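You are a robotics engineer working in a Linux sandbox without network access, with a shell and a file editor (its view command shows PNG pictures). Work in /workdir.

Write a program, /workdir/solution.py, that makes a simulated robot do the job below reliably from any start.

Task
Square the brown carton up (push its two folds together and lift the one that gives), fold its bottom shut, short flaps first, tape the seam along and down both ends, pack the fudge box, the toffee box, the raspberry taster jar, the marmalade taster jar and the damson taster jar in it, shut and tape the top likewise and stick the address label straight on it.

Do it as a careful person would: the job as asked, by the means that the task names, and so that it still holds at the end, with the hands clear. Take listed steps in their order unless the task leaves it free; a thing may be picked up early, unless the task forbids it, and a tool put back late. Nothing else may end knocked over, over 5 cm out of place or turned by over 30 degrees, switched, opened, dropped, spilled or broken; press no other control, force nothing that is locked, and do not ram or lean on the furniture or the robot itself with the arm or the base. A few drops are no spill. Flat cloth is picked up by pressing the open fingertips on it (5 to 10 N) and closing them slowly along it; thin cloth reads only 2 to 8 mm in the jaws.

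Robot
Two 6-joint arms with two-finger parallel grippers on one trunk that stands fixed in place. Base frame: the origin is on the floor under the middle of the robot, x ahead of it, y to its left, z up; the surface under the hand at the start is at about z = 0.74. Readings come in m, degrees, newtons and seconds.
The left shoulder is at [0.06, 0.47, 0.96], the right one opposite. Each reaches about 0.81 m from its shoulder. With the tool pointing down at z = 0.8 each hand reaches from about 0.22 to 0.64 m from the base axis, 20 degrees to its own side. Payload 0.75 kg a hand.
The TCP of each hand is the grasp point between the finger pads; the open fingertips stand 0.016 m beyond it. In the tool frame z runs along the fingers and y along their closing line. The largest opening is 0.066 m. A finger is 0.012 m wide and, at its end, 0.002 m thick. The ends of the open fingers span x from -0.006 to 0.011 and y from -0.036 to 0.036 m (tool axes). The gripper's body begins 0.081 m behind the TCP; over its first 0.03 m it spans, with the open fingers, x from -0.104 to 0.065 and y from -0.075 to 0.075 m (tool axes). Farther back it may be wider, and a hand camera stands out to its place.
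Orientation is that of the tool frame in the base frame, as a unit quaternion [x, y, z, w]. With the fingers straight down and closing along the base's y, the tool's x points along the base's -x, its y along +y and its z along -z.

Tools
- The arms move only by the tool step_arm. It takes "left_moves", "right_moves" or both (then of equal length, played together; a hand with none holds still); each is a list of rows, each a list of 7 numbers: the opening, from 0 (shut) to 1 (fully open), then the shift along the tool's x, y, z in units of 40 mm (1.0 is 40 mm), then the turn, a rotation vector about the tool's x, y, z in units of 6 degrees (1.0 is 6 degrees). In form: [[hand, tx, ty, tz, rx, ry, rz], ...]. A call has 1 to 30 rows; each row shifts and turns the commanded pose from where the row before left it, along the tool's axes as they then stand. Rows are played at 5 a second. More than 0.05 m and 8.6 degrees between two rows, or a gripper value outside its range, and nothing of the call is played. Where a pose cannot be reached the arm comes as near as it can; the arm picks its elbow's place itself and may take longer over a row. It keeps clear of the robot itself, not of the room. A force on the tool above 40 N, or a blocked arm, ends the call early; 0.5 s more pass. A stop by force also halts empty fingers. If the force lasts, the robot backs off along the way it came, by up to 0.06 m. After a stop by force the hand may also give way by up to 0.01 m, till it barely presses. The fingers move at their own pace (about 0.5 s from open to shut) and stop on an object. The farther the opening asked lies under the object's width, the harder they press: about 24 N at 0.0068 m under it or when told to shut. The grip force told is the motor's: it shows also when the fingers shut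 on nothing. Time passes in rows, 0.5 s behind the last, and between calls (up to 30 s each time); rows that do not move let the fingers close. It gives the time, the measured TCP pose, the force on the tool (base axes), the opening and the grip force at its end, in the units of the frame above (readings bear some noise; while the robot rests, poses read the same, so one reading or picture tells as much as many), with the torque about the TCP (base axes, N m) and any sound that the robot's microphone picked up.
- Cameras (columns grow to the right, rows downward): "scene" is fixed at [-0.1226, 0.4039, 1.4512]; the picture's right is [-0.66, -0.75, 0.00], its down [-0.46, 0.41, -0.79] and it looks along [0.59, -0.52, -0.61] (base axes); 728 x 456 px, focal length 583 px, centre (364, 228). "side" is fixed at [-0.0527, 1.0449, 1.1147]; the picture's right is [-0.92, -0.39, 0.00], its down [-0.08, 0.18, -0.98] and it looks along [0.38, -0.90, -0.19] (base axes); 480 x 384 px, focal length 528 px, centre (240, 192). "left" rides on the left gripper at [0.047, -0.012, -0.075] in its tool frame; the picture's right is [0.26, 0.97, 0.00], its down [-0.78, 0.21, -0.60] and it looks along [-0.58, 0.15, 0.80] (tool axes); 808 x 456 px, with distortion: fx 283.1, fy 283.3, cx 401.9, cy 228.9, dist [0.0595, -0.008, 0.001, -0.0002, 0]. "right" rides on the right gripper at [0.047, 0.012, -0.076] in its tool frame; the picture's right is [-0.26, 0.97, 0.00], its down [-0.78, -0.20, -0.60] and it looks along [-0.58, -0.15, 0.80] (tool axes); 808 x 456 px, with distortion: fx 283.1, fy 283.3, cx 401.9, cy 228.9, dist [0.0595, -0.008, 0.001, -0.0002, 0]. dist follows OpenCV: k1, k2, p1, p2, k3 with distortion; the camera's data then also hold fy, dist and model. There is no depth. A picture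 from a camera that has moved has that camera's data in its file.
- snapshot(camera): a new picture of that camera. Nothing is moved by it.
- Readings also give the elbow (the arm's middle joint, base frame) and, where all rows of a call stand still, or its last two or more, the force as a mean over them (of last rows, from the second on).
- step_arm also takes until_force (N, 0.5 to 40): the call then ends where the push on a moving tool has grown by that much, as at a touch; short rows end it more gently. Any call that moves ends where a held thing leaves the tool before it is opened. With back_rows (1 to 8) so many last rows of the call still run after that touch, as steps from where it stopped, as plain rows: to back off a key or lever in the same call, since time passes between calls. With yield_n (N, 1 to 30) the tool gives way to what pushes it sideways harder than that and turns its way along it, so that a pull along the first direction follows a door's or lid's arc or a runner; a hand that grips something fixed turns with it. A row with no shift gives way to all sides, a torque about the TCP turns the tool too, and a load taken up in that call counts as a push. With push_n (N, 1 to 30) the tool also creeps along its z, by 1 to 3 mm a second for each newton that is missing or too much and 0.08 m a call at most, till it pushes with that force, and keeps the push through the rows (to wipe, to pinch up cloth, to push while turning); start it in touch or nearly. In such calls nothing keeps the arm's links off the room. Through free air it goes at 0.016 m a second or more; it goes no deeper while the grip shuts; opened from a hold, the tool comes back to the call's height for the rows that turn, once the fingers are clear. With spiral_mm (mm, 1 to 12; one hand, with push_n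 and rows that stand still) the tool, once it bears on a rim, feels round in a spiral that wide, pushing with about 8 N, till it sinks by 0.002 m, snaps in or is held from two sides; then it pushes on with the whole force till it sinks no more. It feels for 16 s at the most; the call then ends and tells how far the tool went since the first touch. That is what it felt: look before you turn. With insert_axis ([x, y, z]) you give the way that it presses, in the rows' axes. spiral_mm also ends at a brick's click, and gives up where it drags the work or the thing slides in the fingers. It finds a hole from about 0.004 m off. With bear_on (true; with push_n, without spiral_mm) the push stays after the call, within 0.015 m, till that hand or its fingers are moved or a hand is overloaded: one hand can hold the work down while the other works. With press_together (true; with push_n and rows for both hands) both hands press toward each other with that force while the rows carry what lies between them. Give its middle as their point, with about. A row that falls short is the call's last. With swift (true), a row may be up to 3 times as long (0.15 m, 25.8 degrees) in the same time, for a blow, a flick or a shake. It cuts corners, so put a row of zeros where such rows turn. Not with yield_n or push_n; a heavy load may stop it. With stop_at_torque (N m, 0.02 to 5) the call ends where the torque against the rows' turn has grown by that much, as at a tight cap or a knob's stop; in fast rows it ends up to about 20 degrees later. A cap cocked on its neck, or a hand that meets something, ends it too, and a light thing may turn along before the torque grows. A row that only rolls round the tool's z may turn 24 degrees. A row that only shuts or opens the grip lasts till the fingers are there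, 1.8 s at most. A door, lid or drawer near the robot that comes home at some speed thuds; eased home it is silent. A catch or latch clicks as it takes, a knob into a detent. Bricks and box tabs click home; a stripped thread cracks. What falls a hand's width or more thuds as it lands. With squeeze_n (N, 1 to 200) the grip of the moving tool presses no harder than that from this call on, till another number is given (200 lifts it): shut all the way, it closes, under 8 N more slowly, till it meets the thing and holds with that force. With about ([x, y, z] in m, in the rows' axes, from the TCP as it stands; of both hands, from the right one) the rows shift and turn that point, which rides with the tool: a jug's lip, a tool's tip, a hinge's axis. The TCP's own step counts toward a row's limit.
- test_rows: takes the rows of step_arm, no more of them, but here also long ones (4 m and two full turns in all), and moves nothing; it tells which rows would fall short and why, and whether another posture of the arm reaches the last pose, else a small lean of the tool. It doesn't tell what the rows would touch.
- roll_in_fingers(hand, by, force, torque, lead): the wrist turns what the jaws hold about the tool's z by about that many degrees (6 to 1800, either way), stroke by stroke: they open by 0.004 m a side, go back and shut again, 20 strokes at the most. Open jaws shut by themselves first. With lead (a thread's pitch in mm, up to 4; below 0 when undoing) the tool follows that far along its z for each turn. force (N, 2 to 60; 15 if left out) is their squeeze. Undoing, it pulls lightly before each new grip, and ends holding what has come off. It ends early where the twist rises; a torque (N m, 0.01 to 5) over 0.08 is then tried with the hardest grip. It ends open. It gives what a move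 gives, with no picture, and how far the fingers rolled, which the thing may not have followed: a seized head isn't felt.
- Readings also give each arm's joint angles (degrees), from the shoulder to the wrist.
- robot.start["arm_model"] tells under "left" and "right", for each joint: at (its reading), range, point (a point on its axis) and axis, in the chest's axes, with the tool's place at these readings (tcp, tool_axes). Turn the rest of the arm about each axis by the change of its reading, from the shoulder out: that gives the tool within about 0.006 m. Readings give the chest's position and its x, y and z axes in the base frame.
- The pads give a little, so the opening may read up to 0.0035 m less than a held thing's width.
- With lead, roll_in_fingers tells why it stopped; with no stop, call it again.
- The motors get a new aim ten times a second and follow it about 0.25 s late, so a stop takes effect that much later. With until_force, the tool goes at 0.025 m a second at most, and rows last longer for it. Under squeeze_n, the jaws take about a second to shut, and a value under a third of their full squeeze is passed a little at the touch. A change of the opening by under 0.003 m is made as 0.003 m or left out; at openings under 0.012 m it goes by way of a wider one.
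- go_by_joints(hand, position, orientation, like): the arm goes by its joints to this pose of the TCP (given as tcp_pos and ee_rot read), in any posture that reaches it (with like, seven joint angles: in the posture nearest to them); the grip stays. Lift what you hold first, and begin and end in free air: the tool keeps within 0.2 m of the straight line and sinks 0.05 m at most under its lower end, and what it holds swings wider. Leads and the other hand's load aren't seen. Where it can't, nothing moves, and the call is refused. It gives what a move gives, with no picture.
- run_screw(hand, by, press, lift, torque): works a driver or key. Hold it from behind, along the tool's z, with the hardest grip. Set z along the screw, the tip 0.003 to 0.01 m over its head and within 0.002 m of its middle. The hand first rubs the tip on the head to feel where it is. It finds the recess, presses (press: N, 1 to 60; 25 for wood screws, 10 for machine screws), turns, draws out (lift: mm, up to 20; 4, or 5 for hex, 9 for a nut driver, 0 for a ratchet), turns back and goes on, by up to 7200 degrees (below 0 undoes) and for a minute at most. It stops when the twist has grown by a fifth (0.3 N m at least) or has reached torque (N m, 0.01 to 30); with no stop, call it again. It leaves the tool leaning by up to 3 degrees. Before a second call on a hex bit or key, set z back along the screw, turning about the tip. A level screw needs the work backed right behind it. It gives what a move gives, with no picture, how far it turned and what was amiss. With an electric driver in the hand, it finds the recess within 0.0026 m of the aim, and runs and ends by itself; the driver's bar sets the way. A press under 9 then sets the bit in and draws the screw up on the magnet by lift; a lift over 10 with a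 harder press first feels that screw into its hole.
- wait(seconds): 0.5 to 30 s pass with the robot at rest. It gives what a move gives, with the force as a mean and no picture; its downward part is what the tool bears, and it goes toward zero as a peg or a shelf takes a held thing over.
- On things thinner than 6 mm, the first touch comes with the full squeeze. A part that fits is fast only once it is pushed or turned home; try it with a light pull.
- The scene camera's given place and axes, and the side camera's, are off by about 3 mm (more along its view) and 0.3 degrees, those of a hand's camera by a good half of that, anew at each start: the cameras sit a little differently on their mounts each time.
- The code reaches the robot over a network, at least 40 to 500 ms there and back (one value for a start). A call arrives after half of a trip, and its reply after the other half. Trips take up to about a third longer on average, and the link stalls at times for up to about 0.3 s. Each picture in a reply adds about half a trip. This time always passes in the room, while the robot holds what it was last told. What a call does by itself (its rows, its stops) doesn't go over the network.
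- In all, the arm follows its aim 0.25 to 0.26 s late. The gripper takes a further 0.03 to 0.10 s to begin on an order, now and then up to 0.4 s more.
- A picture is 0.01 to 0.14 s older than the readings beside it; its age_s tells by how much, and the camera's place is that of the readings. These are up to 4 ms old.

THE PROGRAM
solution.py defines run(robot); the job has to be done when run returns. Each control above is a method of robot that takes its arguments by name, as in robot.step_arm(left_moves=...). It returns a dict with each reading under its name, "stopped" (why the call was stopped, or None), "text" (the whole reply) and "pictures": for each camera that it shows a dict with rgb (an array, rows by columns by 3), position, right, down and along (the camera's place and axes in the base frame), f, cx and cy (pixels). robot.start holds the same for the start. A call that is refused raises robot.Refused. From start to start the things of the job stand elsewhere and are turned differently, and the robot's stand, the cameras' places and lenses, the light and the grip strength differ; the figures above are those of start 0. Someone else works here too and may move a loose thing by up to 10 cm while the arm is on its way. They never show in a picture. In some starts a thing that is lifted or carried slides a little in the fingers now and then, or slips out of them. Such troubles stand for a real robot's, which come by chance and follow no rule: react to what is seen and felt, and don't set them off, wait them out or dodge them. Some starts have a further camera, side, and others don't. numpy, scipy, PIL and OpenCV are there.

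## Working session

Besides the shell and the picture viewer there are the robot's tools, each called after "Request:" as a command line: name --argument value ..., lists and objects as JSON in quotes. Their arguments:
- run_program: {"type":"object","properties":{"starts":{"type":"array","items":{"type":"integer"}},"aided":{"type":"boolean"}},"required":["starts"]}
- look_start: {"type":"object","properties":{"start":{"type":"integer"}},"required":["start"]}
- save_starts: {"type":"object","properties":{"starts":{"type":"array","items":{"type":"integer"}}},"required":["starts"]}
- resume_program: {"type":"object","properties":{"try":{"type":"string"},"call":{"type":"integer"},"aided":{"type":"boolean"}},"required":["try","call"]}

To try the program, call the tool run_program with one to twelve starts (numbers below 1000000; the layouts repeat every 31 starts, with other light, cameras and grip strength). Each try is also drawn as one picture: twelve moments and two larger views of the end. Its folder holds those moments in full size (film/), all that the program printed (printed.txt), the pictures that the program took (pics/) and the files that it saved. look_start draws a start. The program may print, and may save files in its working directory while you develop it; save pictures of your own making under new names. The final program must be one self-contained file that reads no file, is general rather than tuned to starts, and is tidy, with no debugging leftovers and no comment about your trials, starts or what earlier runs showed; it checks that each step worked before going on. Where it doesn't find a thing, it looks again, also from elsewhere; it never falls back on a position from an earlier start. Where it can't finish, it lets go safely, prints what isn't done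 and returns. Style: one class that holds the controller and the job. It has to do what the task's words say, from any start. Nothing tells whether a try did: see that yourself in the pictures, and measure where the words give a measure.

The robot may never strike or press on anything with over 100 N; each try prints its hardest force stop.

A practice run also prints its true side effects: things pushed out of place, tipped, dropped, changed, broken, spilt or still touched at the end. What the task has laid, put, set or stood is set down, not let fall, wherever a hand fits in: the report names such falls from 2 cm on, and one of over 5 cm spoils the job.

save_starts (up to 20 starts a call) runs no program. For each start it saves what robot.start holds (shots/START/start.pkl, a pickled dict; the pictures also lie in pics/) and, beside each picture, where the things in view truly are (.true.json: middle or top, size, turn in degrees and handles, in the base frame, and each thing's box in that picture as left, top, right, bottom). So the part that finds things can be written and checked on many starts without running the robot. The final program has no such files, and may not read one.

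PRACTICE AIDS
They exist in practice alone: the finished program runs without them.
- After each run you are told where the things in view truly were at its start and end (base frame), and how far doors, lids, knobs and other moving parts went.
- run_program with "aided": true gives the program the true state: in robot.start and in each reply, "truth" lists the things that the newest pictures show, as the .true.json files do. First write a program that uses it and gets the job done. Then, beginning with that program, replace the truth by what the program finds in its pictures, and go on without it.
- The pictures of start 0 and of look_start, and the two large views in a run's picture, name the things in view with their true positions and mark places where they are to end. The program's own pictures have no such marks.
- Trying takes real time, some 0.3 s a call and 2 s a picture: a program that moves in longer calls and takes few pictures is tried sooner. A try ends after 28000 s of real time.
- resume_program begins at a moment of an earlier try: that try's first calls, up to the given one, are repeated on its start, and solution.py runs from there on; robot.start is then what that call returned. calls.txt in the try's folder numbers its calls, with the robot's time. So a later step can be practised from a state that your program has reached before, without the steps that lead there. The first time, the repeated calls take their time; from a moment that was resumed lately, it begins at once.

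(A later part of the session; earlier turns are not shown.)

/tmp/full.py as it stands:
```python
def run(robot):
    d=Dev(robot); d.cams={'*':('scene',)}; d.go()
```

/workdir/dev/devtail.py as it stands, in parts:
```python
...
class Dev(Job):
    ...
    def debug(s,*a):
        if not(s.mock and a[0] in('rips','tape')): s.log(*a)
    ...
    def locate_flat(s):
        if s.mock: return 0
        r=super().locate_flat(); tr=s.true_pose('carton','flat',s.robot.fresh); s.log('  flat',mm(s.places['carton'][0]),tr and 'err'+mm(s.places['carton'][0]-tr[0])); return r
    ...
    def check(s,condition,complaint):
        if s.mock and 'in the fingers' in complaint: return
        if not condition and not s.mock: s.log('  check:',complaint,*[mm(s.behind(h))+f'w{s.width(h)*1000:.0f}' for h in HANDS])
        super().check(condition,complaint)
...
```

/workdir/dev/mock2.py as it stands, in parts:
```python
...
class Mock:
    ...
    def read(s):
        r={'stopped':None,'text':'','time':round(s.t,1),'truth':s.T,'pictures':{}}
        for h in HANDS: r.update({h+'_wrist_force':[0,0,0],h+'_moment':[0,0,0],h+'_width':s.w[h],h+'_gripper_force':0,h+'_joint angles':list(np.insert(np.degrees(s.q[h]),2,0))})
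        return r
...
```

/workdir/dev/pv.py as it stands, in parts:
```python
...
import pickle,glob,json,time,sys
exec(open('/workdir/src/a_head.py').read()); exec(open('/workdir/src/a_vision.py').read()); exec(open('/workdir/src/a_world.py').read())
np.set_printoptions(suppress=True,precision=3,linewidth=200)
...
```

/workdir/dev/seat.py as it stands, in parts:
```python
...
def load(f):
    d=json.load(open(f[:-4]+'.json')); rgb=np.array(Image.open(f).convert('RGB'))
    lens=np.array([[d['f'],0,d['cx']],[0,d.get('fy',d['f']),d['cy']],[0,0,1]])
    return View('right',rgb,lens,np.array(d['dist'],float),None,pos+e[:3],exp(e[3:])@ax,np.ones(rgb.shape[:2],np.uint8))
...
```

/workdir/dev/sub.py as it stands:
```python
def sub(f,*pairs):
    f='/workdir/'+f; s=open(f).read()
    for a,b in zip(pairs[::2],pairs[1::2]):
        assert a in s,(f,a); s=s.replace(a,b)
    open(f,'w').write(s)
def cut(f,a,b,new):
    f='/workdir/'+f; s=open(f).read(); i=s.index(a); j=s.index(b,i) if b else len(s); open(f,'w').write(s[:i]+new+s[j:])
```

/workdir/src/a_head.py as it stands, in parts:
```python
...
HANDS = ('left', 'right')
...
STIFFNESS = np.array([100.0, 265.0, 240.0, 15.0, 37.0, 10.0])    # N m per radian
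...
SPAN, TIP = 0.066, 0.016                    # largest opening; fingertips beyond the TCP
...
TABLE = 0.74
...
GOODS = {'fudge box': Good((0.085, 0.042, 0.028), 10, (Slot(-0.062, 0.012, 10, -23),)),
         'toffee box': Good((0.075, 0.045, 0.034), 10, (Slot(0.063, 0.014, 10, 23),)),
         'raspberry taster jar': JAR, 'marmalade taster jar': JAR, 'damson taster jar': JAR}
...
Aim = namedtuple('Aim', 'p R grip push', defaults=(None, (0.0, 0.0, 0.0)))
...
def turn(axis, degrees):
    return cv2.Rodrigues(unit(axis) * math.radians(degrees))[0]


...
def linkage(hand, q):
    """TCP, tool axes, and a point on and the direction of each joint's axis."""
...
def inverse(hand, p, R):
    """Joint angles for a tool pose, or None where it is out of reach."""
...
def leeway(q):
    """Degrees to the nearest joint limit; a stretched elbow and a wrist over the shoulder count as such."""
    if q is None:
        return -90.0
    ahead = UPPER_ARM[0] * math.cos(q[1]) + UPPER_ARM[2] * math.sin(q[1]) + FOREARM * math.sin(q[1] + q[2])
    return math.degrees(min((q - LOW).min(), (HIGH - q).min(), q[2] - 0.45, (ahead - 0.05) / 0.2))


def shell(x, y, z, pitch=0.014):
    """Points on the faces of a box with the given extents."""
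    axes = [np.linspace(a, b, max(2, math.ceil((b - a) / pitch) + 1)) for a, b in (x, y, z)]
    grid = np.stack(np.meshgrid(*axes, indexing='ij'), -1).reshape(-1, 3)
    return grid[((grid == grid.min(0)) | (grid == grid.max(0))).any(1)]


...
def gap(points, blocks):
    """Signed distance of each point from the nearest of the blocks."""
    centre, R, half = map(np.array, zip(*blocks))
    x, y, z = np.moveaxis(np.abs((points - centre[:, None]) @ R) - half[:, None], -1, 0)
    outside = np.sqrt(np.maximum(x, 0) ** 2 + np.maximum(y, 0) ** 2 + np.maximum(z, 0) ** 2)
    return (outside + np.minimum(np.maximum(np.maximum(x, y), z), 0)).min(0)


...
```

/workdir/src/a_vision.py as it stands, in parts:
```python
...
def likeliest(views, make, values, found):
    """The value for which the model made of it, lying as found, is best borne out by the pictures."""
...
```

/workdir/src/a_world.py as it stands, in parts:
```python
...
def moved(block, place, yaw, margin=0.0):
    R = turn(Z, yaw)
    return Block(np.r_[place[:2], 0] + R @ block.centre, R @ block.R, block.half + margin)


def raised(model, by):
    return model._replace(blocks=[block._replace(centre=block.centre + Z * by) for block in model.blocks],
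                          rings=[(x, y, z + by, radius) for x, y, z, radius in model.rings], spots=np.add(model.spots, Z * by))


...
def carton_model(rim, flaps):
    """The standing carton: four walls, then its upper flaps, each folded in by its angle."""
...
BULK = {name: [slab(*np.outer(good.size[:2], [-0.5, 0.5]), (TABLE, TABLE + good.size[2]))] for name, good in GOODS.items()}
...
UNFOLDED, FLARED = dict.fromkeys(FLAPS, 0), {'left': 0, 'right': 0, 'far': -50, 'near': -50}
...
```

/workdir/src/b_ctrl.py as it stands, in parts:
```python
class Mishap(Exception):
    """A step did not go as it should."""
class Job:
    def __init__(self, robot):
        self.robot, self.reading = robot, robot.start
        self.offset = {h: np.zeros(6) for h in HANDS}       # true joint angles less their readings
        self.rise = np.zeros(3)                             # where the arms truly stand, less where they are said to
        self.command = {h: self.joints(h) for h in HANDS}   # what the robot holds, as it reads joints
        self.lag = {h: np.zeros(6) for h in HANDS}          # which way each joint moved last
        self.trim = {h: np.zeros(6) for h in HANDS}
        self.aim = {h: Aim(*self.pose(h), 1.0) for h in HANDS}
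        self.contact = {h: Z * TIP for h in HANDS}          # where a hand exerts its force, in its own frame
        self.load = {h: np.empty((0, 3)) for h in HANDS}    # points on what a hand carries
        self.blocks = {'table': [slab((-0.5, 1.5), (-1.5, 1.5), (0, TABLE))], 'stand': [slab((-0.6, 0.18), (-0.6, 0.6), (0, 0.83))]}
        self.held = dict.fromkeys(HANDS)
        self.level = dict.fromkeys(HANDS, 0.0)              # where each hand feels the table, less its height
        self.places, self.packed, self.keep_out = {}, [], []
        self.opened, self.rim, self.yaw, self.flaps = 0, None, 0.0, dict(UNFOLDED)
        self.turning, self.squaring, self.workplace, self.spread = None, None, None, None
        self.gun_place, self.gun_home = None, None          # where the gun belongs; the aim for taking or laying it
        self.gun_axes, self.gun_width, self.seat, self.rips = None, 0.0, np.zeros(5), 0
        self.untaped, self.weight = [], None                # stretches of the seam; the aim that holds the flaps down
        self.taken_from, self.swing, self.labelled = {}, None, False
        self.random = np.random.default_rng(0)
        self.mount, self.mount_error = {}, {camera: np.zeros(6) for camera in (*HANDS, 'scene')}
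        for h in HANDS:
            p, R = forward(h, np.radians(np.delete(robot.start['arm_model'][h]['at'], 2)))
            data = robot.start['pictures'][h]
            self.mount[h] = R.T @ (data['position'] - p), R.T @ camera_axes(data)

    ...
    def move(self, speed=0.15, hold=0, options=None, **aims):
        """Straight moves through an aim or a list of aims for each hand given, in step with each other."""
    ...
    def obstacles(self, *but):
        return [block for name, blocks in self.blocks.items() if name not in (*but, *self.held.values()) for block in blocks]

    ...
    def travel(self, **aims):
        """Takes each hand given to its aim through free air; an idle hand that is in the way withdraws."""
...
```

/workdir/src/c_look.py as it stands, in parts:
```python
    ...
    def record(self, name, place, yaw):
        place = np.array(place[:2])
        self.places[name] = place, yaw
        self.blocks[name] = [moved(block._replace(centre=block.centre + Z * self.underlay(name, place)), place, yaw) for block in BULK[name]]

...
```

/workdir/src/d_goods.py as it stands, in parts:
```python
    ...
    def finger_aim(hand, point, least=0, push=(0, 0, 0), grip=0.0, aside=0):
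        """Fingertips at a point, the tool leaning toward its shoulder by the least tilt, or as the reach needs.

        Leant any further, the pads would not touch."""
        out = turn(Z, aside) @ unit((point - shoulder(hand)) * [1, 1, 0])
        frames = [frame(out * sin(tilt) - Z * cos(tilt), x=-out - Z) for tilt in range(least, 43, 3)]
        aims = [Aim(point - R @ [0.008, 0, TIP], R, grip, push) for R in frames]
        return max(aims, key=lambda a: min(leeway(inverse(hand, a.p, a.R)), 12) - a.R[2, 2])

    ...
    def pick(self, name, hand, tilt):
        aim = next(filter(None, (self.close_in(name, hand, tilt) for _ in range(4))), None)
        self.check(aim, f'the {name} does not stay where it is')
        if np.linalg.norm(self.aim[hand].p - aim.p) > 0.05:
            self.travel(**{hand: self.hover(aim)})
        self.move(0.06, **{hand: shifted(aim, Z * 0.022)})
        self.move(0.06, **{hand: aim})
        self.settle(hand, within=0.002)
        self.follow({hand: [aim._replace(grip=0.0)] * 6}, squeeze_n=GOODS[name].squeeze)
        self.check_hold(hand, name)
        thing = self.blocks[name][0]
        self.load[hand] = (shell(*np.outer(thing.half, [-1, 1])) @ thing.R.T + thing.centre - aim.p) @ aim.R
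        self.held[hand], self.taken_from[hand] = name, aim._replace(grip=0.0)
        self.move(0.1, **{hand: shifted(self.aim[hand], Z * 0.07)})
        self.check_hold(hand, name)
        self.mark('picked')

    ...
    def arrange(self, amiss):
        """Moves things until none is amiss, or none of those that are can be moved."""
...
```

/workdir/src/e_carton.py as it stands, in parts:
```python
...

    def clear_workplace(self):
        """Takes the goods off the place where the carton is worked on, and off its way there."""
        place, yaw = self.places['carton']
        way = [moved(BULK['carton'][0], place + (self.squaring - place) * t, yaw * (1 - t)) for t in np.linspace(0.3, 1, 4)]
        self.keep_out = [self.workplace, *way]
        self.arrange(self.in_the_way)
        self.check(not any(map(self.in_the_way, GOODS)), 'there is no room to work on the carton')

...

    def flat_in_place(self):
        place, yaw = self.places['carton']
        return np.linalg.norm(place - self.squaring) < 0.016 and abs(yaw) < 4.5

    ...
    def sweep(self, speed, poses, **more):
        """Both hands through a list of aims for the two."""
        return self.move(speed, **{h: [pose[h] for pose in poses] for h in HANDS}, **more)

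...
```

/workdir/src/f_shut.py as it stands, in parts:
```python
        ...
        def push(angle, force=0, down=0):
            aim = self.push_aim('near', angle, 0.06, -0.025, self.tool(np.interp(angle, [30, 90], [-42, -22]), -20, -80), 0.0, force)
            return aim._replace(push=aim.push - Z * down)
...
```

```bash
cd /workdir; ls runs | tail -12; for s in 107 120; do echo == $s; cut -c1-170 runs/077_*$s/log.txt | tail -32; done; cat src/c_look.py | sed -n 100,231p
```

```text
076_start68
076_start86
077_start100
077_start103
077_start104
077_start107
077_start109
077_start117
077_start118
077_start120
077_start93
077_start97
== 107
58 84s set l[331,398,768] b[1,0,1] w43.0 r[347,-504,1054] b[1,1,0] | w=2 c[470,-96,742] y-91 t0 
60 88s carried ras 4 [33,18] [33,40]
64 92s find marmalade  moved[-1,0] q[0.41 0.99 1.21] err[-1,0] 0.0
69 95s find marmalade  moved[0,-1] q[0.37 0.99 1.  ] err[-1,0] 0.0
77 105s picked l[354,77,838] b[-1,0,1] w43.3 r[347,-504,1054] b[1,1,0] | w=2 c[470,-96,742] y-91 t0 
85 114s set l[413,397,769] b[-1,0,0] w43.3 r[347,-504,1054] b[1,1,0] | w=2 c[470,-96,742] y-91 t0 
87 118s carried mar 4 [35,8] [41,40]
91 122s find damson ta  moved[1,-1] q[0.4  0.99 1.  ] err[1,-2] 0.0
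96 125s find damson ta  moved[0,0] q[0.4  0.99 1.  ] err[1,-2] 0.0
101 132s picked l[501,159,831] b[2,0,8] w43.0 r[347,-504,1054] b[1,1,0] | w=2 c[470,-96,742] y-91 t0 
109 144s set l[547,219,769] b[0,1,0] w43.0 r[347,-504,1054] b[1,1,0] | w=2 c[470,-96,742] y-91 t0 
111 147s carried dam 4 [50,16] [55,22]
116 153s find carton flat moved[0,-2] q[0.27 0.96 0.84] err[1,-1] -0.9
116 153s   flat [469,-172] err[1,-1]
124 164s find carton flat moved[45,-43] q[0.26 0.94 0.91] err[0,-2] -0.8
124 164s   flat [415,-118] err[0,-2]
129 168s find carton flat moved[3,0] q[0.27 0.95 0.79] err[2,-1] -1.1
129 168s   flat [415,-117] err[0,-1]
137 179s find carton flat moved[44,-33] q[0.27 0.96 0.92] err[0,1] -0.4
137 179s   flat [414,-108] err[0,1]
142 183s find carton flat moved[3,-3] q[0.26 0.95 0.78] err[3,-2] -0.1
142 183s   flat [411,-109] err[-3,0]
145 189s    ! stopped in row 7 (right hand): the force on the tool passed its limit at 41 N (the readings are from after the stop); the commanded pose is now the measured
145 190s WARN recover set stopped in row 7 (right hand): the force on the tool passed its limit at 41 N (the readings are from after the stop); the commanded pose is now 
155 201s find carton flat moved[6,2] q[0.27 0.95 0.8 ] err[0,0] -0.9
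155 201s   flat [419,-108] err[2,-1]
158 206s    ! stopped in row 8 (right hand): the force on the tool passed its limit at 42 N (the readings are from after the stop); the commanded pose is now the measured
158 208s WARN recover set stopped in row 8 (right hand): the force on the tool passed its limit at 42 N (the readings are from after the stop); the commanded pose is now 
168 218s find carton flat moved[-2,3] q[0.28 0.96 0.76] err[-1,0] -1.3
168 218s   flat [416,-104] err[-3,1]
171 224s    ! stopped in row 10 (right hand): the force on the tool passed its limit at 40 N (the readings are from after the stop); the commanded pose is now the measure
171 226s WARN failed 1 set stopped in row 10 (right hand): the force on the tool passed its limit at 40 N (the readings are from after the stop); the commanded pose is no
== 120
39 39s == stage 1 prepare
43 74s find raspberry  moved[1,2] q[0.46 1.   2.  ] err[1,1] 0.0
48 79s find raspberry  moved[-1,0] q[0.42 0.99 1.52] err[0,1] 0.0
53 86s picked l[346,104,836] b[0,-2,3] w43.2 r[351,-502,1057] b[1,1,0] | w=2 c[330,-117,742] y-106 t0 
58 93s set l[351,397,769] b[1,1,0] w43.2 r[351,-502,1057] b[1,1,0] | c[330,-117,742] y-106 t0 
60 98s carried ras 4 [34,10] [35,40]
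64 102s find damson ta  moved[1,1] q[0.49 1.   2.  ] err[2,1] 0.0
69 106s find damson ta  moved[0,0] q[0.5  0.99 1.53] err[1,1] 0.0
74 113s picked l[424,128,833] b[2,-1,6] w43.2 r[351,-502,1057] b[1,1,0] | w=2 c[330,-117,742] y-106 t0 
80 122s set l[434,397,770] b[-2,1,-1] w43.2 r[351,-502,1057] b[1,1,0] | c[330,-117,742] y-106 t0 
82 126s carried dam 4 [42,13] [43,40]
86 132s find marmalade  moved[0,1] q[0.53 0.99 1.13] err[-1,1] 0.0
92 138s find marmalade  moved[0,0] q[0.4  0.99 1.  ] err[-1,1] 0.0
100 148s picked l[509,-25,833] b[-1,-2,7] w42.9 r[351,-502,1057] b[1,1,-1] | w=2 c[330,-117,742] y-106 t0 
110 164s set l[511,418,772] b[-1,-1,-1] w42.9 r[351,-502,1057] b[1,1,-1] | c[330,-117,742] y-106 t0 
112 167s carried mar 4 [51,-3] [51,42]
117 173s find carton flat moved[0,-2] q[0.23 0.94 0.75] err[0,-1] -0.1
117 173s   flat [313,-192] err[4,-2]
120 179s    ! stopped in row 3 (right hand): the force on the tool passed its limit at 40 N (the readings are from after the stop); the commanded pose is now the measured
120 180s WARN recover set stopped in row 3 (right hand): the force on the tool passed its limit at 40 N (the readings are from after the stop); the commanded pose is now 
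130 190s find carton flat moved[6,15] q[0.23 0.98 0.79] err[4,-4] 0.1
130 190s   flat [313,-176] err[-2,-2]
135 195s find carton flat moved[6,-1] q[0.22 0.97 0.8 ] err[4,-3] -0.0
135 195s   flat [318,-177] err[4,-3]
138 201s    ! stopped in row 5 (right hand): the force on the tool passed its limit at 40 N (the readings are from after the stop); the commanded pose is now the measured
138 202s WARN recover set stopped in row 5 (right hand): the force on the tool passed its limit at 40 N (the readings are from after the stop); the commanded pose is now 
148 212s find carton flat moved[9,23] q[0.27 0.98 0.91] err[0,-2] -0.3
148 212s   flat [332,-155] err[4,-2]
153 217s find carton flat moved[0,0] q[0.28 0.96 0.86] err[4,-2] -0.3
153 217s   flat [331,-155] err[4,-2]
156 223s    ! stopped in row 3 (right hand): the force on the tool passed its limit at 40 N (the readings are from after the stop); the commanded pose is now the measured
156 224s WARN failed 1 set stopped in row 3 (right hand): the force on the tool passed its limit at 40 N (the readings are from after the stop); the commanded pose is now
            self.record(name, found.place, found.yaw)

    def align_scene(self, views):
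        """Shifts and turns the fixed camera until the things that the hands have found lie on its picture."""
        blocks = [moved(block, *self.places[name]) for name, model in MODELS.items() for block in model.blocks]
        rings = [(*self.places[name][0] + turn(Z, self.places[name][1])[:2, :2] @ ring[:2], *ring[2:])
                 for name, model in MODELS.items() for ring in model.rings]
        found = fit(views, Model(blocks, rings), (0, 0, 0), (0.02, 0.03, 2), 0.005)
        self.mount_error['scene'] = -np.r_[found.place, 0, 0, 0, math.radians(found.yaw)]
        self.debug('DBG scene', np.round(found.place * 1000), round(found.yaw, 2), np.round(found[2:5], 2))

    def find_level(self, views):
        """How high the goods seem to stand tells how high the arms truly do."""
        heights = []
        for name in GOODS:
            place, yaw = self.places[name]
            shift, _ = refine(views, MODELS[name], lambda x: (turn(Z, yaw), np.r_[place, 0] + x / 1000), np.zeros(3), (4, 1))
            heights.append(shift[2] / 1000)
            self.record(name, place + shift[:2] / 1000, yaw)
        self.rise = self.rise - Z * np.clip(np.mean(sorted(heights)[1:-1]), -0.01, 0.01)
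        self.debug('rise', np.round(heights, 4) * 1000)
        return self.corrected(views)

    def map_table(self, views):
        """Notes how much bare table there is round each point of the grid, and what else stands on it."""
        hue, saturation, value = colours = top_view(views, GRID)
        usual = [np.median(channel) for channel in colours]
        bare = (np.abs(hue - usual[0]) < 8) & (np.abs(saturation - usual[1]) < 0.13) & (value > 0.55 * usual[2])
        bare |= gap(GRID.reshape(-1, 3), [self.blocks[name][0] for name in GOODS]).reshape(bare.shape) < 0.04
        bare = cv2.medianBlur(bare.astype(np.uint8), 3)
        self.room, bulk = (cv2.distanceTransform(np.pad(mask, 1), cv2.DIST_L2, 5)[1:-1, 1:-1] * 0.01 for mask in (bare, 1 - bare))
        bulk *= (GRID[..., 1] > self.places['label'][0][1] + 0.12) & (np.abs(GRID[..., 0] - 0.58) < 0.13)
        if bulk.max() > 0.03:
            self.record_clutter(GRID.reshape(-1, 3)[bulk.argmax()], min(bulk.max(), 0.08))
        white = (saturation < 0.22) & (value > 0.75 * usual[2]) & (GRID[..., 0] > 0.6)
        count, patches = cv2.connectedComponents(cv2.morphologyEx(white.astype(np.uint8), cv2.MORPH_OPEN, np.ones((3, 3))))
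        if count > 1:
            patch = patches == 1 + np.bincount(patches.ravel())[1:].argmax()
            foot = GRID[patch.argmax(0), np.arange(patch.shape[1])][patch.any(0)]
            foot = foot[foot[:, 0] < np.percentile(foot[:, 0], 30) + 0.04]
            slope, _, _, _ = theilslopes(foot[:, 0], foot[:, 1])
            y = (foot[0, 1] + foot[-1, 1]) / 2
            self.record_leaflet((np.percentile(foot[:, 0] - slope * (foot[:, 1] - y), 30) - 0.005, y), -math.degrees(slope), np.ptp(foot[:, 1]))

    def record_clutter(self, place, radius):
        heap = slab(*[(-0.7 * radius, 0.7 * radius)] * 2, (TABLE, TABLE + 0.09))
        self.blocks['clutter'] = [moved(heap, place, yaw) for yaw in (0, 45)]

    def record_leaflet(self, foot, yaw, width):
        """It leans back from its foot."""
        R, half = turn(Y, 16), np.array([0.05, width / 2, 0.16])
        self.blocks['leaflet'] = [moved(Block(Z * TABLE + R @ (half * [1, 0, 1]), R, half), foot, yaw)]

    def record(self, name, place, yaw):
        place = np.array(place[:2])
        self.places[name] = place, yaw
        self.blocks[name] = [moved(block._replace(centre=block.centre + Z * self.underlay(name, place)), place, yaw) for block in BULK[name]]

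    def on_flat(self, places, margin=0.0):
        """Which of the places lie on the carton while it is flat."""
        if self.opened or 'carton' not in self.places:
            return False
        place, yaw = self.places['carton']
        return (np.abs((places - place) @ turn(Z, yaw)[:2, :2]) < BULK['carton'][0].half[:2] - margin).all(-1)

    def underlay(self, name, place):
        return 0.011 if name in GOODS and self.on_flat(place) else 0.0

    def record_carton(self, rim, yaw, **flaps):
        self.rim, self.yaw, self.flaps = np.array(rim), yaw, {**self.flaps, **flaps}
        self.blocks['carton'] = [moved(block, rim, yaw, 0.004) for block in carton_model(rim[2], self.flaps).blocks]

    def view_aims(self, hands, target, bearing, distance):
        """Clear postures near the present ones in which each hand's camera sees the target between the fingers."""
        aims, other = {}, None
        for hand in hands:
            sight, here = frame([-0.34, 0.09 * SIDE[hand], 0.94], x=X), self.solve(hand, self.aim[hand])
            out, options = unit((target - shoulder(hand)) * [1, 1, 0]), []
            for aside, slope, roll in itertools.product((0, -25, 25), (52, 66), range(0, 360, 30)):
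                look = turn(Z, bearing + aside) @ out * cos(slope) - Z * sin(slope)
                R = turn(look, roll) @ frame(look, x=Z) @ sight.T
                aim = Aim(target - look * distance - R @ self.mount[hand][0], R, 1.0)
                q = inverse(hand, aim.p, R)
                clear = self.clearance(hand, q, other=other) if leeway(q) > 4 else 0
                if clear > 0.01:
                    options.append((min(clear / 0.04, 1) - 0.1 * np.linalg.norm(q - here) - (abs(aside) + slope) / 200, aim, q))
            if options:
                _, aims[hand], other = max(options, key=lambda option: option[0])
        return aims

    def find(self, name, models, target, yaw, turns, hands, from_here=False):
        """Looks for a thing near where it was, from one side after another; gives the best model's fit and the pictures."""
        for bearing in (None,) * from_here + (0, 40, -40):
            if bearing is not None:
                aims = self.view_aims(hands, target, bearing, 0.3 if name in GOODS else 0.34)
                if not aims:
                    continue
                self.travel(**aims)
            views, reach = self.pictures(*hands, 'scene'), 0.11 if not bearing else 0.22
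            fits = [fit(views, model, (*target[:2], yaw), (reach, reach, turns)) for model in models]
            found = max(fits, key=lambda found: (believed(found), 2 * found.edges + found.tint))
            if believed(found) and fit(views[:-1], found.model, (*found.place, found.yaw), (0, 0, 0), 0).shown > 0.2:
                return found, views
        raise Mishap(f'the {name} is nowhere to be seen')

    def locate(self, name, *hands, from_here=False):
        """Finds a thing again; tells how far it is from where it was."""
        place, yaw = self.places[name]
        target = np.r_[place, self.blocks[name][0].centre[2]]
        found, _ = self.find(name, [raised(MODELS[name], self.underlay(name, place))], target, yaw if name not in GOODS else 0, TURNS[name], hands, from_here)
        self.record(name, found.place, found.yaw)
        return np.linalg.norm(found.place - place)

    def locate_flat(self):
        """Likewise for the flat carton. Its long edges are easily taken for the table's grain; the ends of its slots are not."""
        (place, yaw), slots = self.places['carton'], MODELS['carton'].blocks[-2:]
        found, views = self.find('carton', [MODELS['carton']], np.r_[place, TABLE], yaw, TURNS['carton'], HANDS, from_here=True)
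        shift = likeliest(views, lambda x: Model([moved(slot, (x, 0), 0) for slot in slots]), np.arange(-0.04, 0.041, 0.002), found)
        self.record('carton', found.place + turn(Z, found.yaw)[:2, 0] * shift, found.yaw)
        return np.linalg.norm(self.places['carton'][0] - place)

    def locate_carton(self, *flaps):
        """Finds the standing carton again, and the angles of the flaps named."""
        height = self.rim[2]
        makes = (carton_model, taped_model)[:1 + (self.flaps['far'] == 90 and not self.labelled)]
        found, views = self.find('carton', [make(height, self.flaps) for make in makes], self.rim - Z * 0.02, self.yaw, 20, self.free_hands())
        for flap in flaps:
            self.flaps[flap] = likeliest(views, lambda angle: carton_model(height, {**self.flaps, flap: angle}), range(-75, 91, 5), found)
        if flaps:
            found = fit(views, carton_model(height, self.flaps), (*found.place, found.yaw), (0.006, 0.006, 3), 0.004)
        self.record_carton(np.r_[found.place, height], found.yaw)
        return views
```

```bash
cd /workdir; for d in runs/07[4-7]_*; do echo -n "$(basename $d | sed 's/start//'): "; grep -E "find carton flat|  flat " $d/log.txt | awk '/find carton flat/{m=$6} /  flat /{printf "%s ", $4}' ; echo; done | grep '\[' ; python3 /tmp/c.py; cat dev/b.sh dev/all.sh
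```

```text
077_100: [396,-168] [369,-77] [367,-77] 
077_103: [428,-153] [377,-80] [376,-80] 
077_104: [424,-155] [371,-81] [371,-81] 
077_107: [469,-172] [415,-118] [415,-117] [414,-108] [411,-109] [419,-108] [416,-104] 
077_109: [327,-50] [331,-46] [376,41] [373,41] 
077_117: [441,-172] [376,-84] [378,-84] 
077_118: [404,-182] [363,-77] [368,-77] 
077_120: [313,-192] [313,-176] [318,-177] [332,-155] [331,-155] 
077_93: [420,-144] [378,-81] [379,-81] 
077_97: [421,-143] [374,-76] [377,-76] [370,-102] [371,-105] [377,-73] 
107a | l c -0.60 -0.61 | r c -0.30 -0.07  t-12: [-0.17 22.19] [-0.04 27.04]  t-21: [-0.08 15.47] [-0.01 20.93]  t-30: [-0.01  7.57] [-0.   14.04]
107c | l c -0.61 -0.55 | r c 0.64 0.63  t-12: [ 0.34 29.7 ] [ 0.34 27.04]  t-21: [ 0.13 23.83] [ 0.14 20.93]  t-30: [-0.02 17.3 ] [ 0.   14.04]
120 | l c -0.53 -0.42 | r c 1.32 0.84  t-12: [ 0.44 32.3 ] [ 0.45 27.04]  t-21: [-0.08 38.95] [ 0.19 20.93]  t-30: [-0.34 33.2 ] [ 0.   14.04]
#!/bin/sh
# dev build: src + harness + stdin, then a dry run on the starts given
cd /workdir; cat src/*.py dev/devtail.py > solution.py; cat >> solution.py; [ $# -gt 0 ] && python3 dev/mock2.py "$@" 2>&1 | tail -40; true
cd /workdir; python3 dev/mock2.py $(seq 0 2 30) > /tmp/m0 2>&1 & python3 dev/mock2.py $(seq 1 2 30) > /tmp/m1 2>&1; wait; cat /tmp/m0 /tmp/m1 | sort -n | cut -c1-330Traceback (most recent call last):
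  File "/tmp/c.py", line 16, in <module>
    for t in (-12,-21,-30): o+=f"  t{t}: {np.array(cc(h,finger(h,a,[t]),d))} {np.array(cc(h,finger(h,b,[t]),d))}"
                                                                                       ~~^^^^^^^^^^^^^^^^^^^^^
  File "/tmp/c.py", line 8, in cc
    q=inverse(hand,a.p,a.R); p,R,pts,ax=linkage(hand,q); J=np.cross(ax,p+R@(Z*TIP)-pts); C=J.T@(J/STIFFNESS[:,None])
                                        ~~~~~~~^^^^^^^^
  File "<string>", line 136, in linkage
TypeError: 'NoneType' object is not subscriptable
```

```bash
cd /workdir; cat > /tmp/e.py <<'EOF'
exec(open('dev/sub.py').read())
cut('src/e_carton.py','    def clear_workplace(self):','    def flat_in_place(self):','''    def flat_at(self, t):
        """Where the flat carton lies, so far along its way to where it is squared up."""
        place, yaw = self.places['carton']
        return place + (self.squaring - place) * (t + np.array([1, -1]) * self.bow * t * (1 - t)), yaw * (1 - t)

    def clear_workplace(self):
        """Bows the carton's way round the label and the gun, and takes the goods off it and off the place at its end."""
        def way(bow):
            self.bow = bow
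            return [moved(BULK['carton'][0], *self.flat_at(t)) for t in np.linspace(0.2, 1, 5)]

        def room(bow):
            fixed = self.blocks['label'] + self.blocks['tape gun']
            return sum(min(gap(surface(flat), fixed).min(), 0.02) for flat in way(bow)) - 0.004 * abs(bow)
        self.keep_out = [self.workplace, *way(max((0, 1, -1, 1.6), key=room))]
        self.arrange(self.in_the_way)
        self.check(not any(map(self.in_the_way, GOODS)), 'there is no room to work on the carton')

    def press_aim(self, hand, touch, t, height=0.008, force=0.0, grip=0.0):
        """A fingertip on the flat carton, so far along its way; the touch is how far from its middle, and by what tilt."""
        here, ahead = (np.r_[place, TABLE + height] + turn(Z, yaw) @ Y * touch[0] for place, yaw in map(self.flat_at, (t, t + 0.05)))
        friction = (ahead - here) / max(np.linalg.norm(ahead - here), 0.0005) * 0.5 * (t > 0)
        return self.finger_aim(hand, here, touch[1] * (1 - grip), (friction - Z) * force, grip)

    @staticmethod
    def digging(hand, aim):
        """How much harder the soft arm presses for each newton of friction that its sliding fingertip meets."""
        p, R, points, axes = linkage(hand, inverse(hand, aim.p, aim.R))
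        lever = np.cross(axes, p + R[:, 2] * TIP - points)
        sinking = lever[:, 2] / STIFFNESS @ lever
        return sinking[:2] @ aim.push[:2] / max(np.linalg.norm(aim.push[:2]), 0.01) / sinking[2]

    def choose_touches(self):
        """Fingertips as far apart on the flat carton as the things round it allow, and leant so that they do not dig in."""
        def merit(hand, touch):
            sliding = [self.press_aim(hand, touch, t, force=1) for t in (0.01, 0.5, 1)]
            over = [self.press_aim(hand, touch, t, 0.1, grip=1.0) for t in (0, 1)]
            ease = min(0.6, self.ease(hand, sliding + over, self.obstacles('table', 'carton')))
            return ease - (1 if ease < 0 else max(0, *(self.digging(hand, aim) - 0.45 for aim in sliding))), touch
        options = [{h: max((merit(h, (spread, tilt)) for tilt in (0, -9, -18)), key=lambda option: option[0]) for h, spread in zip(HANDS, spreads)}
                   for spreads in ((0.13, -0.13), (0.15, -0.1), (0.11, -0.15), (0.16, -0.07))]
        best = max(options, key=lambda option: round(min(option[h][0] for h in HANDS), 1))
        self.debug('DBG touches', self.bow, {h: (round(m, 2), t) for h, (m, t) in best.items()})
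        return {h: touch for h, (_, touch) in best.items()}

    def slide_flat(self):
        def press(*how, **more):
            return {h: self.press_aim(h, touches[h], *how, **more) for h in HANDS}
        for _ in range(5):
            self.clear_workplace()
            touches = self.choose_touches()
            self.travel(**press(0, 0.1, grip=1.0))
            if self.locate_flat() > 0.015:
                continue
            if not self.flat_in_place():
                self.move(**press(0, 0.03))
                self.sweep(0.08, [press(0), press(0, force=7)], hold=1)
                self.sweep(0.08, [press(t, force=7) for t in np.linspace(0.2, 1, 5)], hold=1)
                self.sweep(0.15, [press(1), press(1, 0.03), press(1, 0.1, grip=1.0)])
                self.record('carton', self.squaring, 0)
                self.locate_flat()
            if self.flat_in_place():
                return
        raise Mishap('the flat carton does not come to its place')

''')
sub('src/d_goods.py','''range(least, 43, 3)]
        aims = [Aim(point - R @ [0.008, 0, TIP], R, grip, push) for R in frames]
        return max(aims, key=lambda a: min(leeway(inverse(hand, a.p, a.R)), 12) - a.R[2, 2])''','''np.arange(least, 43, 3)]
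        aims = [Aim(point - R @ [0.008 if R[2, 0] < 0.02 else -0.003, 0, TIP], R, grip, push) for R in frames]
        return max(aims, key=lambda a: min(leeway(inverse(hand, a.p, a.R)), 12))''',
'''        thing = self.blocks[name][0]
        self.load[hand] = (shell(*np.outer(thing.half, [-1, 1])) @ thing.R.T + thing.centre - aim.p) @ aim.R''','''        self.load[hand] = (surface(self.blocks[name][0]) - aim.p) @ aim.R''')
sub('src/a_world.py','''def raised(model, by):''','''def surface(block):
    return block.centre + shell(*np.outer(block.half, [-1, 1])) @ block.R.T


def raised(model, by):''')
sub('src/a_head.py','self.workplace, self.spread = None, None, None, None','self.workplace, self.bow = None, None, None, 0')
EOF
python3 /tmp/e.py; grep -n "self.spread\|press_aims" src/*.py dev/*.py | head; export OMP_NUM_THREADS=1 OPENBLAS_NUM_THREADS=1; cat dev/mock2.py | head -60; echo 'def run(robot):
    d=Dev(robot); d.go(2)' | sh dev/b.sh -v 14 27 16
```

```text
src/b_ctrl.py:22:        self.turning, self.squaring, self.workplace, self.spread = None, None, None, None
"""kinematic dry run of solution.py"""
import sys,os,pickle,runpy,glob,json,io,contextlib; sys.path.insert(0,'/workdir/dev')
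import numpy as np
G=runpy.run_path('/workdir/solution.py'); fw,inv,exp,HANDS=G['forward'],G['inverse'],G['exp'],G['HANDS']
class Mock:
    mock=True
    class Refused(Exception): pass
    def __init__(s,i):
        s.start=pickle.load(open(f'/workdir/shots/{i}/start.pkl','rb')); s.t=0; s.n=0; s.i=i; s.near={}
        s.T=[t for f in glob.glob(f'/workdir/shots/{i}/pics/*.true.json') for t in json.load(open(f))['things']]; s.start['truth']=s.T
        s.q={h:np.radians(np.delete(s.start[h+'_joint angles'],2)) for h in HANDS}; s.w={h:0.0659 for h in HANDS}
    def set(s,q,aim): s.q=dict(q); s.T=[]
    def read(s):
        r={'stopped':None,'text':'','time':round(s.t,1),'truth':s.T,'pictures':{}}
        for h in HANDS: r.update({h+'_wrist_force':[0,0,0],h+'_moment':[0,0,0],h+'_width':s.w[h],h+'_gripper_force':0,h+'_joint angles':list(np.insert(np.degrees(s.q[h]),2,0))})
        return r
    def step_arm(s,**kw):
        s.n+=1
        for h in HANDS:
            rows=kw.get(h+'_moves') or []; assert len(rows)<=30
            for row in rows:
                p,R=fw(h,s.q[h]); t=np.array(row[1:4])*0.04; w=np.radians(row[4:7])*6
                assert np.linalg.norm(t)<=0.05 and np.degrees(np.linalg.norm(w))<=8.6 and 0<=row[0]<=1,('row too long',row)
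                q=inv(h,p+R@t,R@exp(w))
                if G['leeway'](q)<-2: s.near.setdefault((s.job.stage,s.job.tag,h[0],'LIMIT'),-1)
                elif np.abs(q-s.q[h]).max()>0.5: s.near.setdefault((s.job.stage,s.job.tag,h[0],'JUMP'),-1)
                if q is not None: s.q[h]=q
                s.w[h]=row[0]*0.0659
        j=s.job; aq={h:inv(h,*j.aim[h][:2]) for h in HANDS}
        if all(q is not None for q in aq.values()):
            def near(h,n,d):
                if d<0.002: k=(j.stage,j.tag,h[0],n[:6]); s.near[k]=min(s.near.get(k,1),round(d*1000))
            near('both','arms',j.apart('left',aq['left'],aq['right'])+0.02)
            for h in HANDS:
                for n,b in j.blocks.items():
                    if n not in('table','carton','leaflet',*j.held.values()) and np.linalg.norm(b[0].centre[:2]-j.aim[h].p[:2])>(0.04 if n in G['GOODS'] else 0) and not(n=='label' and j.stage==9) and not (n=='tape gun' and j.stage in(4,8)): near(h,n,j.clearance(h,aq[h],j.aim[h].grip,b))
        s.t+=0.7+0.2*max(len(kw.get(h+'_moves') or []) for h in HANDS); return s.read()
    def wait(s,seconds): return s.read()
    def snapshot(s,camera): return {'pictures':{camera:s.start['pictures'].get(camera)},'truth':s.T,'text':'','stopped':None}
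os.chdir('/tmp'); verbose=sys.argv[1]=='-v'
for i in map(int,sys.argv[1+verbose:]):
    buf=io.StringIO(); m=Mock(i)
    with contextlib.redirect_stdout(buf): G['run'](m)
    L=buf.getvalue().split('\n')
    if verbose: print('\n'.join(L))
    print(i,L[-2][:60],round(m.t),'s',*[l.split(' ',2)[2] for l in L if any(k in l for k in('dragged','WARN','DBG','swing'))],'carries',sum('carried' in l for l in L),*[f"{k[0]}/{k[1]}/{k[2]}/{k[3]}{v}" for k,v in m.near.items()],flush=True)
0 0s == stage 0 study
1 4s == stage 1 prepare
13 22s carried ras 4 [32,18] [33,40]
25 41s carried mar 4 [35,8] [41,40]
37 61s carried dam 4 [50,16] [49,42]
37 61s DBG touches 1 {'left': (0.6, (0.13, 0)), 'right': (0.6, (-0.13, -9))}
54 91s carried tof 4 [64,-28] [59,-28]
57 97s DBG drag [0. 0. 0.]
58 101s DBG drag [0. 0. 0.]
59 102s dragged fud 4 [69,-17] [59,-20]
62 107s DBG drag [0. 0. 0.]
63 109s DBG drag [0. 0. 0.]
64 111s dragged tof 4 [59,-28] [59,-30]
done 2

14 done 2 111 s DBG touches 1 {'left': (0.6, (0.13, 0)), 'right': (0.6, (-0.13, -9))} DBG drag [0. 0. 0.] DBG drag [0. 0. 0.] dragged fud 4 [69,-17] [59,-20] DBG drag [0. 0. 0.] DBG drag [0. 0. 0.] dragged tof 4 [59,-28] [59,-30] carries 4
0 0s == stage 0 study
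1 4s == stage 1 prepare
13 24s carried ras 4 [34,10] [35,40]
25 42s carried dam 4 [42,13] [43,40]
37 62s carried mar 4 [50,-3] [55,14]
37 62s DBG touches 0 {'left': (0.6, (0.13, 0)), 'right': (0.6, (-0.13, -18))}
done 2

27 done 2 73 s DBG touches 0 {'left': (0.6, (0.13, 0)), 'right': (0.6, (-0.13, -18))} carries 3
0 0s == stage 0 study
1 4s == stage 1 prepare
13 22s carried ras 4 [29,34] [31,52]
25 41s carried dam 4 [29,19] [39,52]
37 60s carried mar 4 [47,20] [47,52]
49 79s carried tof 4 [55,-17] [57,-20]
49 79s DBG touches 0 {'left': (0.6, (0.13, 0)), 'right': (0.6, (-0.13, -18))}
66 113s carried fud 4 [57,-1] [49,62]
done 2

16 done 2 113 s DBG touches 0 {'left': (0.6, (0.13, 0)), 'right': (0.6, (-0.13, -18))} carries 5Traceback (most recent call last):
  File "/tmp/e.py", line 80, in <module>
    sub('src/a_head.py','self.workplace, self.spread = None, None, None, None','self.workplace, self.bow = None, None, None, 0')
    ~~~^^^^^^^^^^^^^^^^^^^^^^^^^^^^^^^^^^^^^^^^^^^^^^^^^^^^^^^^^^^^^^^^^^^^^^^^^^^^^^^^^^^^^^^^^^^^^^^^^^^^^^^^^^^^^^^^^^^^^^^^^
  File "<string>", line 4, in sub
AssertionError: ('/workdir/src/a_head.py', 'self.workplace, self.spread = None, None, None, None')
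```

```bash
cd /workdir; cat > /tmp/e.py <<'EOF'
exec(open('dev/sub.py').read())
sub('src/b_ctrl.py','self.workplace, self.spread = None, None, None, None','self.workplace, self.bow = None, None, None, 0')
sub('src/c_look.py','''            self.flaps[flap] = likeliest(views, lambda angle: carton_model(height, {**self.flaps, flap: angle}), range(-75, 91, 5), found)
''','''            seen = likeliest(views, lambda angle: carton_model(height, {**self.flaps, flap: angle}), range(-75, 91, 5), found)
            self.flaps[flap] = (seen + FLARED[flap]) / 2 if seen < -20 else seen      # one that hangs out is seen edge on
''')
EOF
python3 /tmp/e.py; export OMP_NUM_THREADS=1 OPENBLAS_NUM_THREADS=1; sh dev/b.sh < /tmp/full.py; sh dev/all.sh > /tmp/all.txt; cat /tmp/m[01] | grep -v "done 11"; sed -E "s/DBG drag [^]]*\]//g; s/'//g" /tmp/all.txt | cut -c1-260
```

```text
0 done 11 945 s DBG touches 0 {left: (0.6, (0.13, 0)), right: (0.6, (-0.13, 0))} DBG touches 0 {left: (0.6, (0.13, 0)), right: (0.6, (-0.13, 0))} swing 0 1 0.75 DBG label [0. 0.] 0.0 carries 3
1 done 11 995 s DBG touches 0 {left: (0.6, (0.13, 0)), right: (0.6, (-0.13, 0))}   dragged fud 2 [62,-7] [55,-14] DBG touches 0 {left: (0.6, (0.13, 0)), right: (0.6, (-0.13, 0))} swing 0 1 0.75 DBG label [0. 0.] 0.0 carries 5
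2 done 11 965 s DBG touches 0 {left: (0.58, (0.16, 0)), right: (0.6, (-0.07, -9))} DBG touches 0 {left: (0.6, (0.13, 0)), right: (0.6, (-0.13, 0))} swing -50 -1 0.2 DBG label [0. 0.] 0.0 carries 4
3 done 11 989 s DBG touches 0 {left: (0.6, (0.13, 0)), right: (0.6, (-0.13, 0))}   dragged fud 2 [63,-8] [55,-16] DBG touches 0 {left: (0.6, (0.13, 0)), right: (0.6, (-0.13, 0))} swing 20 1 0.67 DBG label [0. 0.] 0.0 carries 5
4 done 11 953 s DBG touches 0 {left: (0.6, (0.13, 0)), right: (0.6, (-0.13, 0))} DBG touches 0 {left: (0.6, (0.13, 0)), right: (0.6, (-0.13, 0))} swing 0 1 0.75 DBG label [0. 0.] 0.0 carries 3
5 done 11 965 s DBG touches 0 {left: (0.6, (0.13, 0)), right: (0.6, (-0.13, 0))} DBG touches 0 {left: (0.6, (0.13, 0)), right: (0.6, (-0.13, 0))} swing 0 1 0.67 DBG label [0. 0.] 0.0 carries 4
6 done 11 998 s DBG touches 0 {left: (0.6, (0.13, 0)), right: (0.6, (-0.13, 0))} DBG touches 0 {left: (0.6, (0.13, 0)), right: (0.6, (-0.13, 0))} DBG nudged 0.03 swing 10 1 0.71 DBG label [0. 0.] 0.0 carries 5
7 done 11 969 s DBG touches 0 {left: (0.6, (0.13, 0)), right: (0.6, (-0.13, -18))} DBG touches 0 {left: (0.6, (0.13, 0)), right: (0.6, (-0.13, 0))} swing 0 1 0.62 DBG label [0. 0.] 0.0 carries 4
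8 done 11 976 s DBG touches 0 {left: (0.6, (0.13, 0)), right: (0.6, (-0.13, 0))}   dragged fud 4 [68,-13] [59,-20]   dragged tof 4 [67,-25] [61,-32] DBG touches 0 {left: (0.6, (0.13, 0)), right: (0.6, (-0.13, 0))} swing 20 1 0.67 DBG label [0. 0.
9 done 11 1014 s DBG touches 0 {left: (0.6, (0.13, 0)), right: (0.6, (-0.13, -18))} DBG touches 0 {left: (0.6, (0.13, 0)), right: (0.6, (-0.13, 0))} swing 0 1 0.75 DBG label [0. 0.] 0.0 carries 5
10 done 11 984 s DBG touches 1.6 {left: (0.6, (0.13, 0)), right: (0.6, (-0.13, -18))}   dragged fud 2 [61,-12] [55,-12] DBG touches 0 {left: (0.6, (0.13, 0)), right: (0.6, (-0.13, 0))} swing 0 1 0.75 DBG label [0. 0.] 0.0 carries 4
11 done 11 1044 s DBG touches 1.6 {left: (0.6, (0.13, 0)), right: (0.6, (-0.13, -9))} DBG touches 0 {left: (0.6, (0.13, 0)), right: (0.6, (-0.13, 0))} DBG nudged 0.03 swing -40 -1 0.49 DBG label [0. 0.] 0.0 carries 6
12 done 11 1004 s DBG touches -1 {left: (0.6, (0.13, 0)), right: (0.6, (-0.13, -18))}   dragged tof 4 [63,-12] [57,-18]   dragged fud 3 [60,8] [59,6] DBG touches 0 {left: (0.6, (0.13, 0)), right: (0.6, (-0.13, 0))} swing 0 1 0.75 DBG label [0. 0.
13 done 11 1018 s DBG touches 0 {left: (0.6, (0.13, 0)), right: (0.6, (-0.13, -18))}   dragged fud 3 [61,7] [57,8] DBG touches 0 {left: (0.6, (0.13, 0)), right: (0.6, (-0.13, 0))} swing 0 1 0.75 DBG label [0. 0.] 0.0 carries 5 1/set/l/fudge -1
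14 done 11 981 s DBG touches 1 {left: (0.6, (0.13, 0)), right: (0.6, (-0.13, -9))}   dragged fud 4 [69,-17] [59,-20]   dragged tof 4 [59,-28] [59,-30] DBG touches 0 {left: (0.6, (0.13, 0)), right: (0.6, (-0.13, 0))} swing 0 1 0.53 DBG label [0. 0
15 done 11 984 s DBG touches 0 {left: (0.6, (0.13, 0)), right: (0.6, (-0.13, 0))}   dragged fud 3 [54,12] [53,14] DBG touches 0 {left: (0.6, (0.13, 0)), right: (0.6, (-0.13, 0))} swing 0 1 0.75 DBG label [0. 0.] 0.0 carries 4
16 done 11 1017 s DBG touches 0 {left: (0.6, (0.13, 0)), right: (0.6, (-0.13, -18))} DBG touches 0 {left: (0.6, (0.13, 0)), right: (0.6, (-0.13, 0))} swing 0 1 0.75 DBG label [0. 0.] 0.0 carries 5
17 done 11 1015 s DBG touches 0 {left: (0.6, (0.13, 0)), right: (0.6, (-0.13, -18))} DBG touches 0 {left: (0.6, (0.13, 0)), right: (0.6, (-0.13, 0))} swing 0 1 0.75 DBG label [0. 0.] 0.0 carries 5
18 done 11 974 s DBG touches 0 {left: (0.6, (0.13, 0)), right: (0.6, (-0.13, 0))}   dragged fud 4 [63,-7] [57,-16] DBG touches 0 {left: (0.6, (0.13, 0)), right: (0.6, (-0.13, 0))} swing -30 -1 0.51 DBG label [0. 0.] 0.0 carries 3
19 done 11 1061 s DBG touches 0 {left: (0.6, (0.13, 0)), right: (0.6, (-0.13, 0))}   dragged fud 1 [62,-6] [61,-8]   dragged fud 2 [61,-8] [57,-10] DBG touches 0 {left: (0.6, (0.13, 0)), right: (0.6, (-0.13, 0))} swing 0 1 0.75 DBG label [0. 0.] 
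20 done 11 972 s DBG touches 0 {left: (0.6, (0.13, 0)), right: (0.6, (-0.13, 0))}   dragged fud 4 [64,9] [55,16] DBG touches 0 {left: (0.6, (0.13, 0)), right: (0.6, (-0.13, 0))} swing 0 1 0.75 DBG label [0. 0.] 0.0 carries 3
21 done 11 1010 s DBG touches 0 {left: (0.6, (0.13, 0)), right: (0.6, (-0.13, 0))}   dragged fud 3 [62,-6] [57,2] DBG touches 0 {left: (0.6, (0.13, 0)), right: (0.6, (-0.13, 0))} swing 0 1 0.75 DBG label [0. 0.] 0.0 carries 5
22 done 11 949 s DBG touches 0 {left: (0.6, (0.13, 0)), right: (0.6, (-0.13, 0))} DBG touches 0 {left: (0.6, (0.13, 0)), right: (0.6, (-0.13, 0))} swing 0 1 0.75 DBG label [0. 0.] 0.0 carries 3
23 done 11 939 s DBG touches 0 {left: (0.6, (0.13, 0)), right: (0.6, (-0.13, -9))}   dragged fud 4 [62,-7] [57,-20] DBG touches 0 {left: (0.6, (0.13, 0)), right: (0.6, (-0.13, 0))} swing 0 1 0.61 DBG label [0. 0.] 0.0 carries 2
24 done 11 1002 s DBG touches 0 {left: (0.6, (0.13, 0)), right: (0.6, (-0.13, 0))}   dragged tof 4 [62,-21] [57,-20]   dragged fud 1 [60,4] [55,0]   dragged fud 2 [55,0] [55,-8] DBG touches 0 {left: (0.6, (0.13
25 done 11 1019 s DBG touches 0 {left: (0.6, (0.13, 0)), right: (0.6, (-0.13, -9))}   dragged fud 4 [65,-12] [57,-20] DBG touches 0 {left: (0.6, (0.13, 0)), right: (0.6, (-0.13, 0))} swing -40 -1 0.49 DBG label [0. 0.] 0.0 carries 6
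26 done 11 963 s DBG touches 0 {left: (0.6, (0.13, 0)), right: (0.6, (-0.13, 0))} DBG touches 0 {left: (0.6, (0.13, 0)), right: (0.6, (-0.13, 0))} swing 0 1 0.75 DBG label [0. 0.] 0.0 carries 4
27 done 11 986 s DBG touches 0 {left: (0.6, (0.13, 0)), right: (0.6, (-0.13, -18))} DBG touches 0 {left: (0.6, (0.13, 0)), right: (0.6, (-0.13, 0))} DBG nudged 0.03 swing -50 -1 0.03 DBG label [0. 0.] 0.0 carries 4
28 done 11 1006 s DBG touches 0 {left: (0.6, (0.13, 0)), right: (0.6, (-0.13, -18))}   dragged fud 3 [62,-5] [55,0] DBG touches 0 {left: (0.6, (0.13, 0)), right: (0.6, (-0.13, 0))} swing 0 1 0.75 DBG label [0. 0.] 0.0 carries 5
29 done 11 983 s DBG touches 0 {left: (0.6, (0.13, 0)), right: (0.6, (-0.13, -9))} DBG touches 0 {left: (0.6, (0.13, 0)), right: (0.6, (-0.13, 0))} swing 0 1 0.71 DBG label [0. 0.] 0.0 carries 5
30 done 11 989 s DBG touches 0 {left: (0.6, (0.13, 0)), right: (0.6, (-0.13, 0))}   dragged fud 2 [59,-6] [55,-12] DBG touches 0 {left: (0.6, (0.13, 0)), right: (0.6, (-0.13, 0))} swing 0 1 0.75 DBG label [0. 0.] 0.0 carries 4
```

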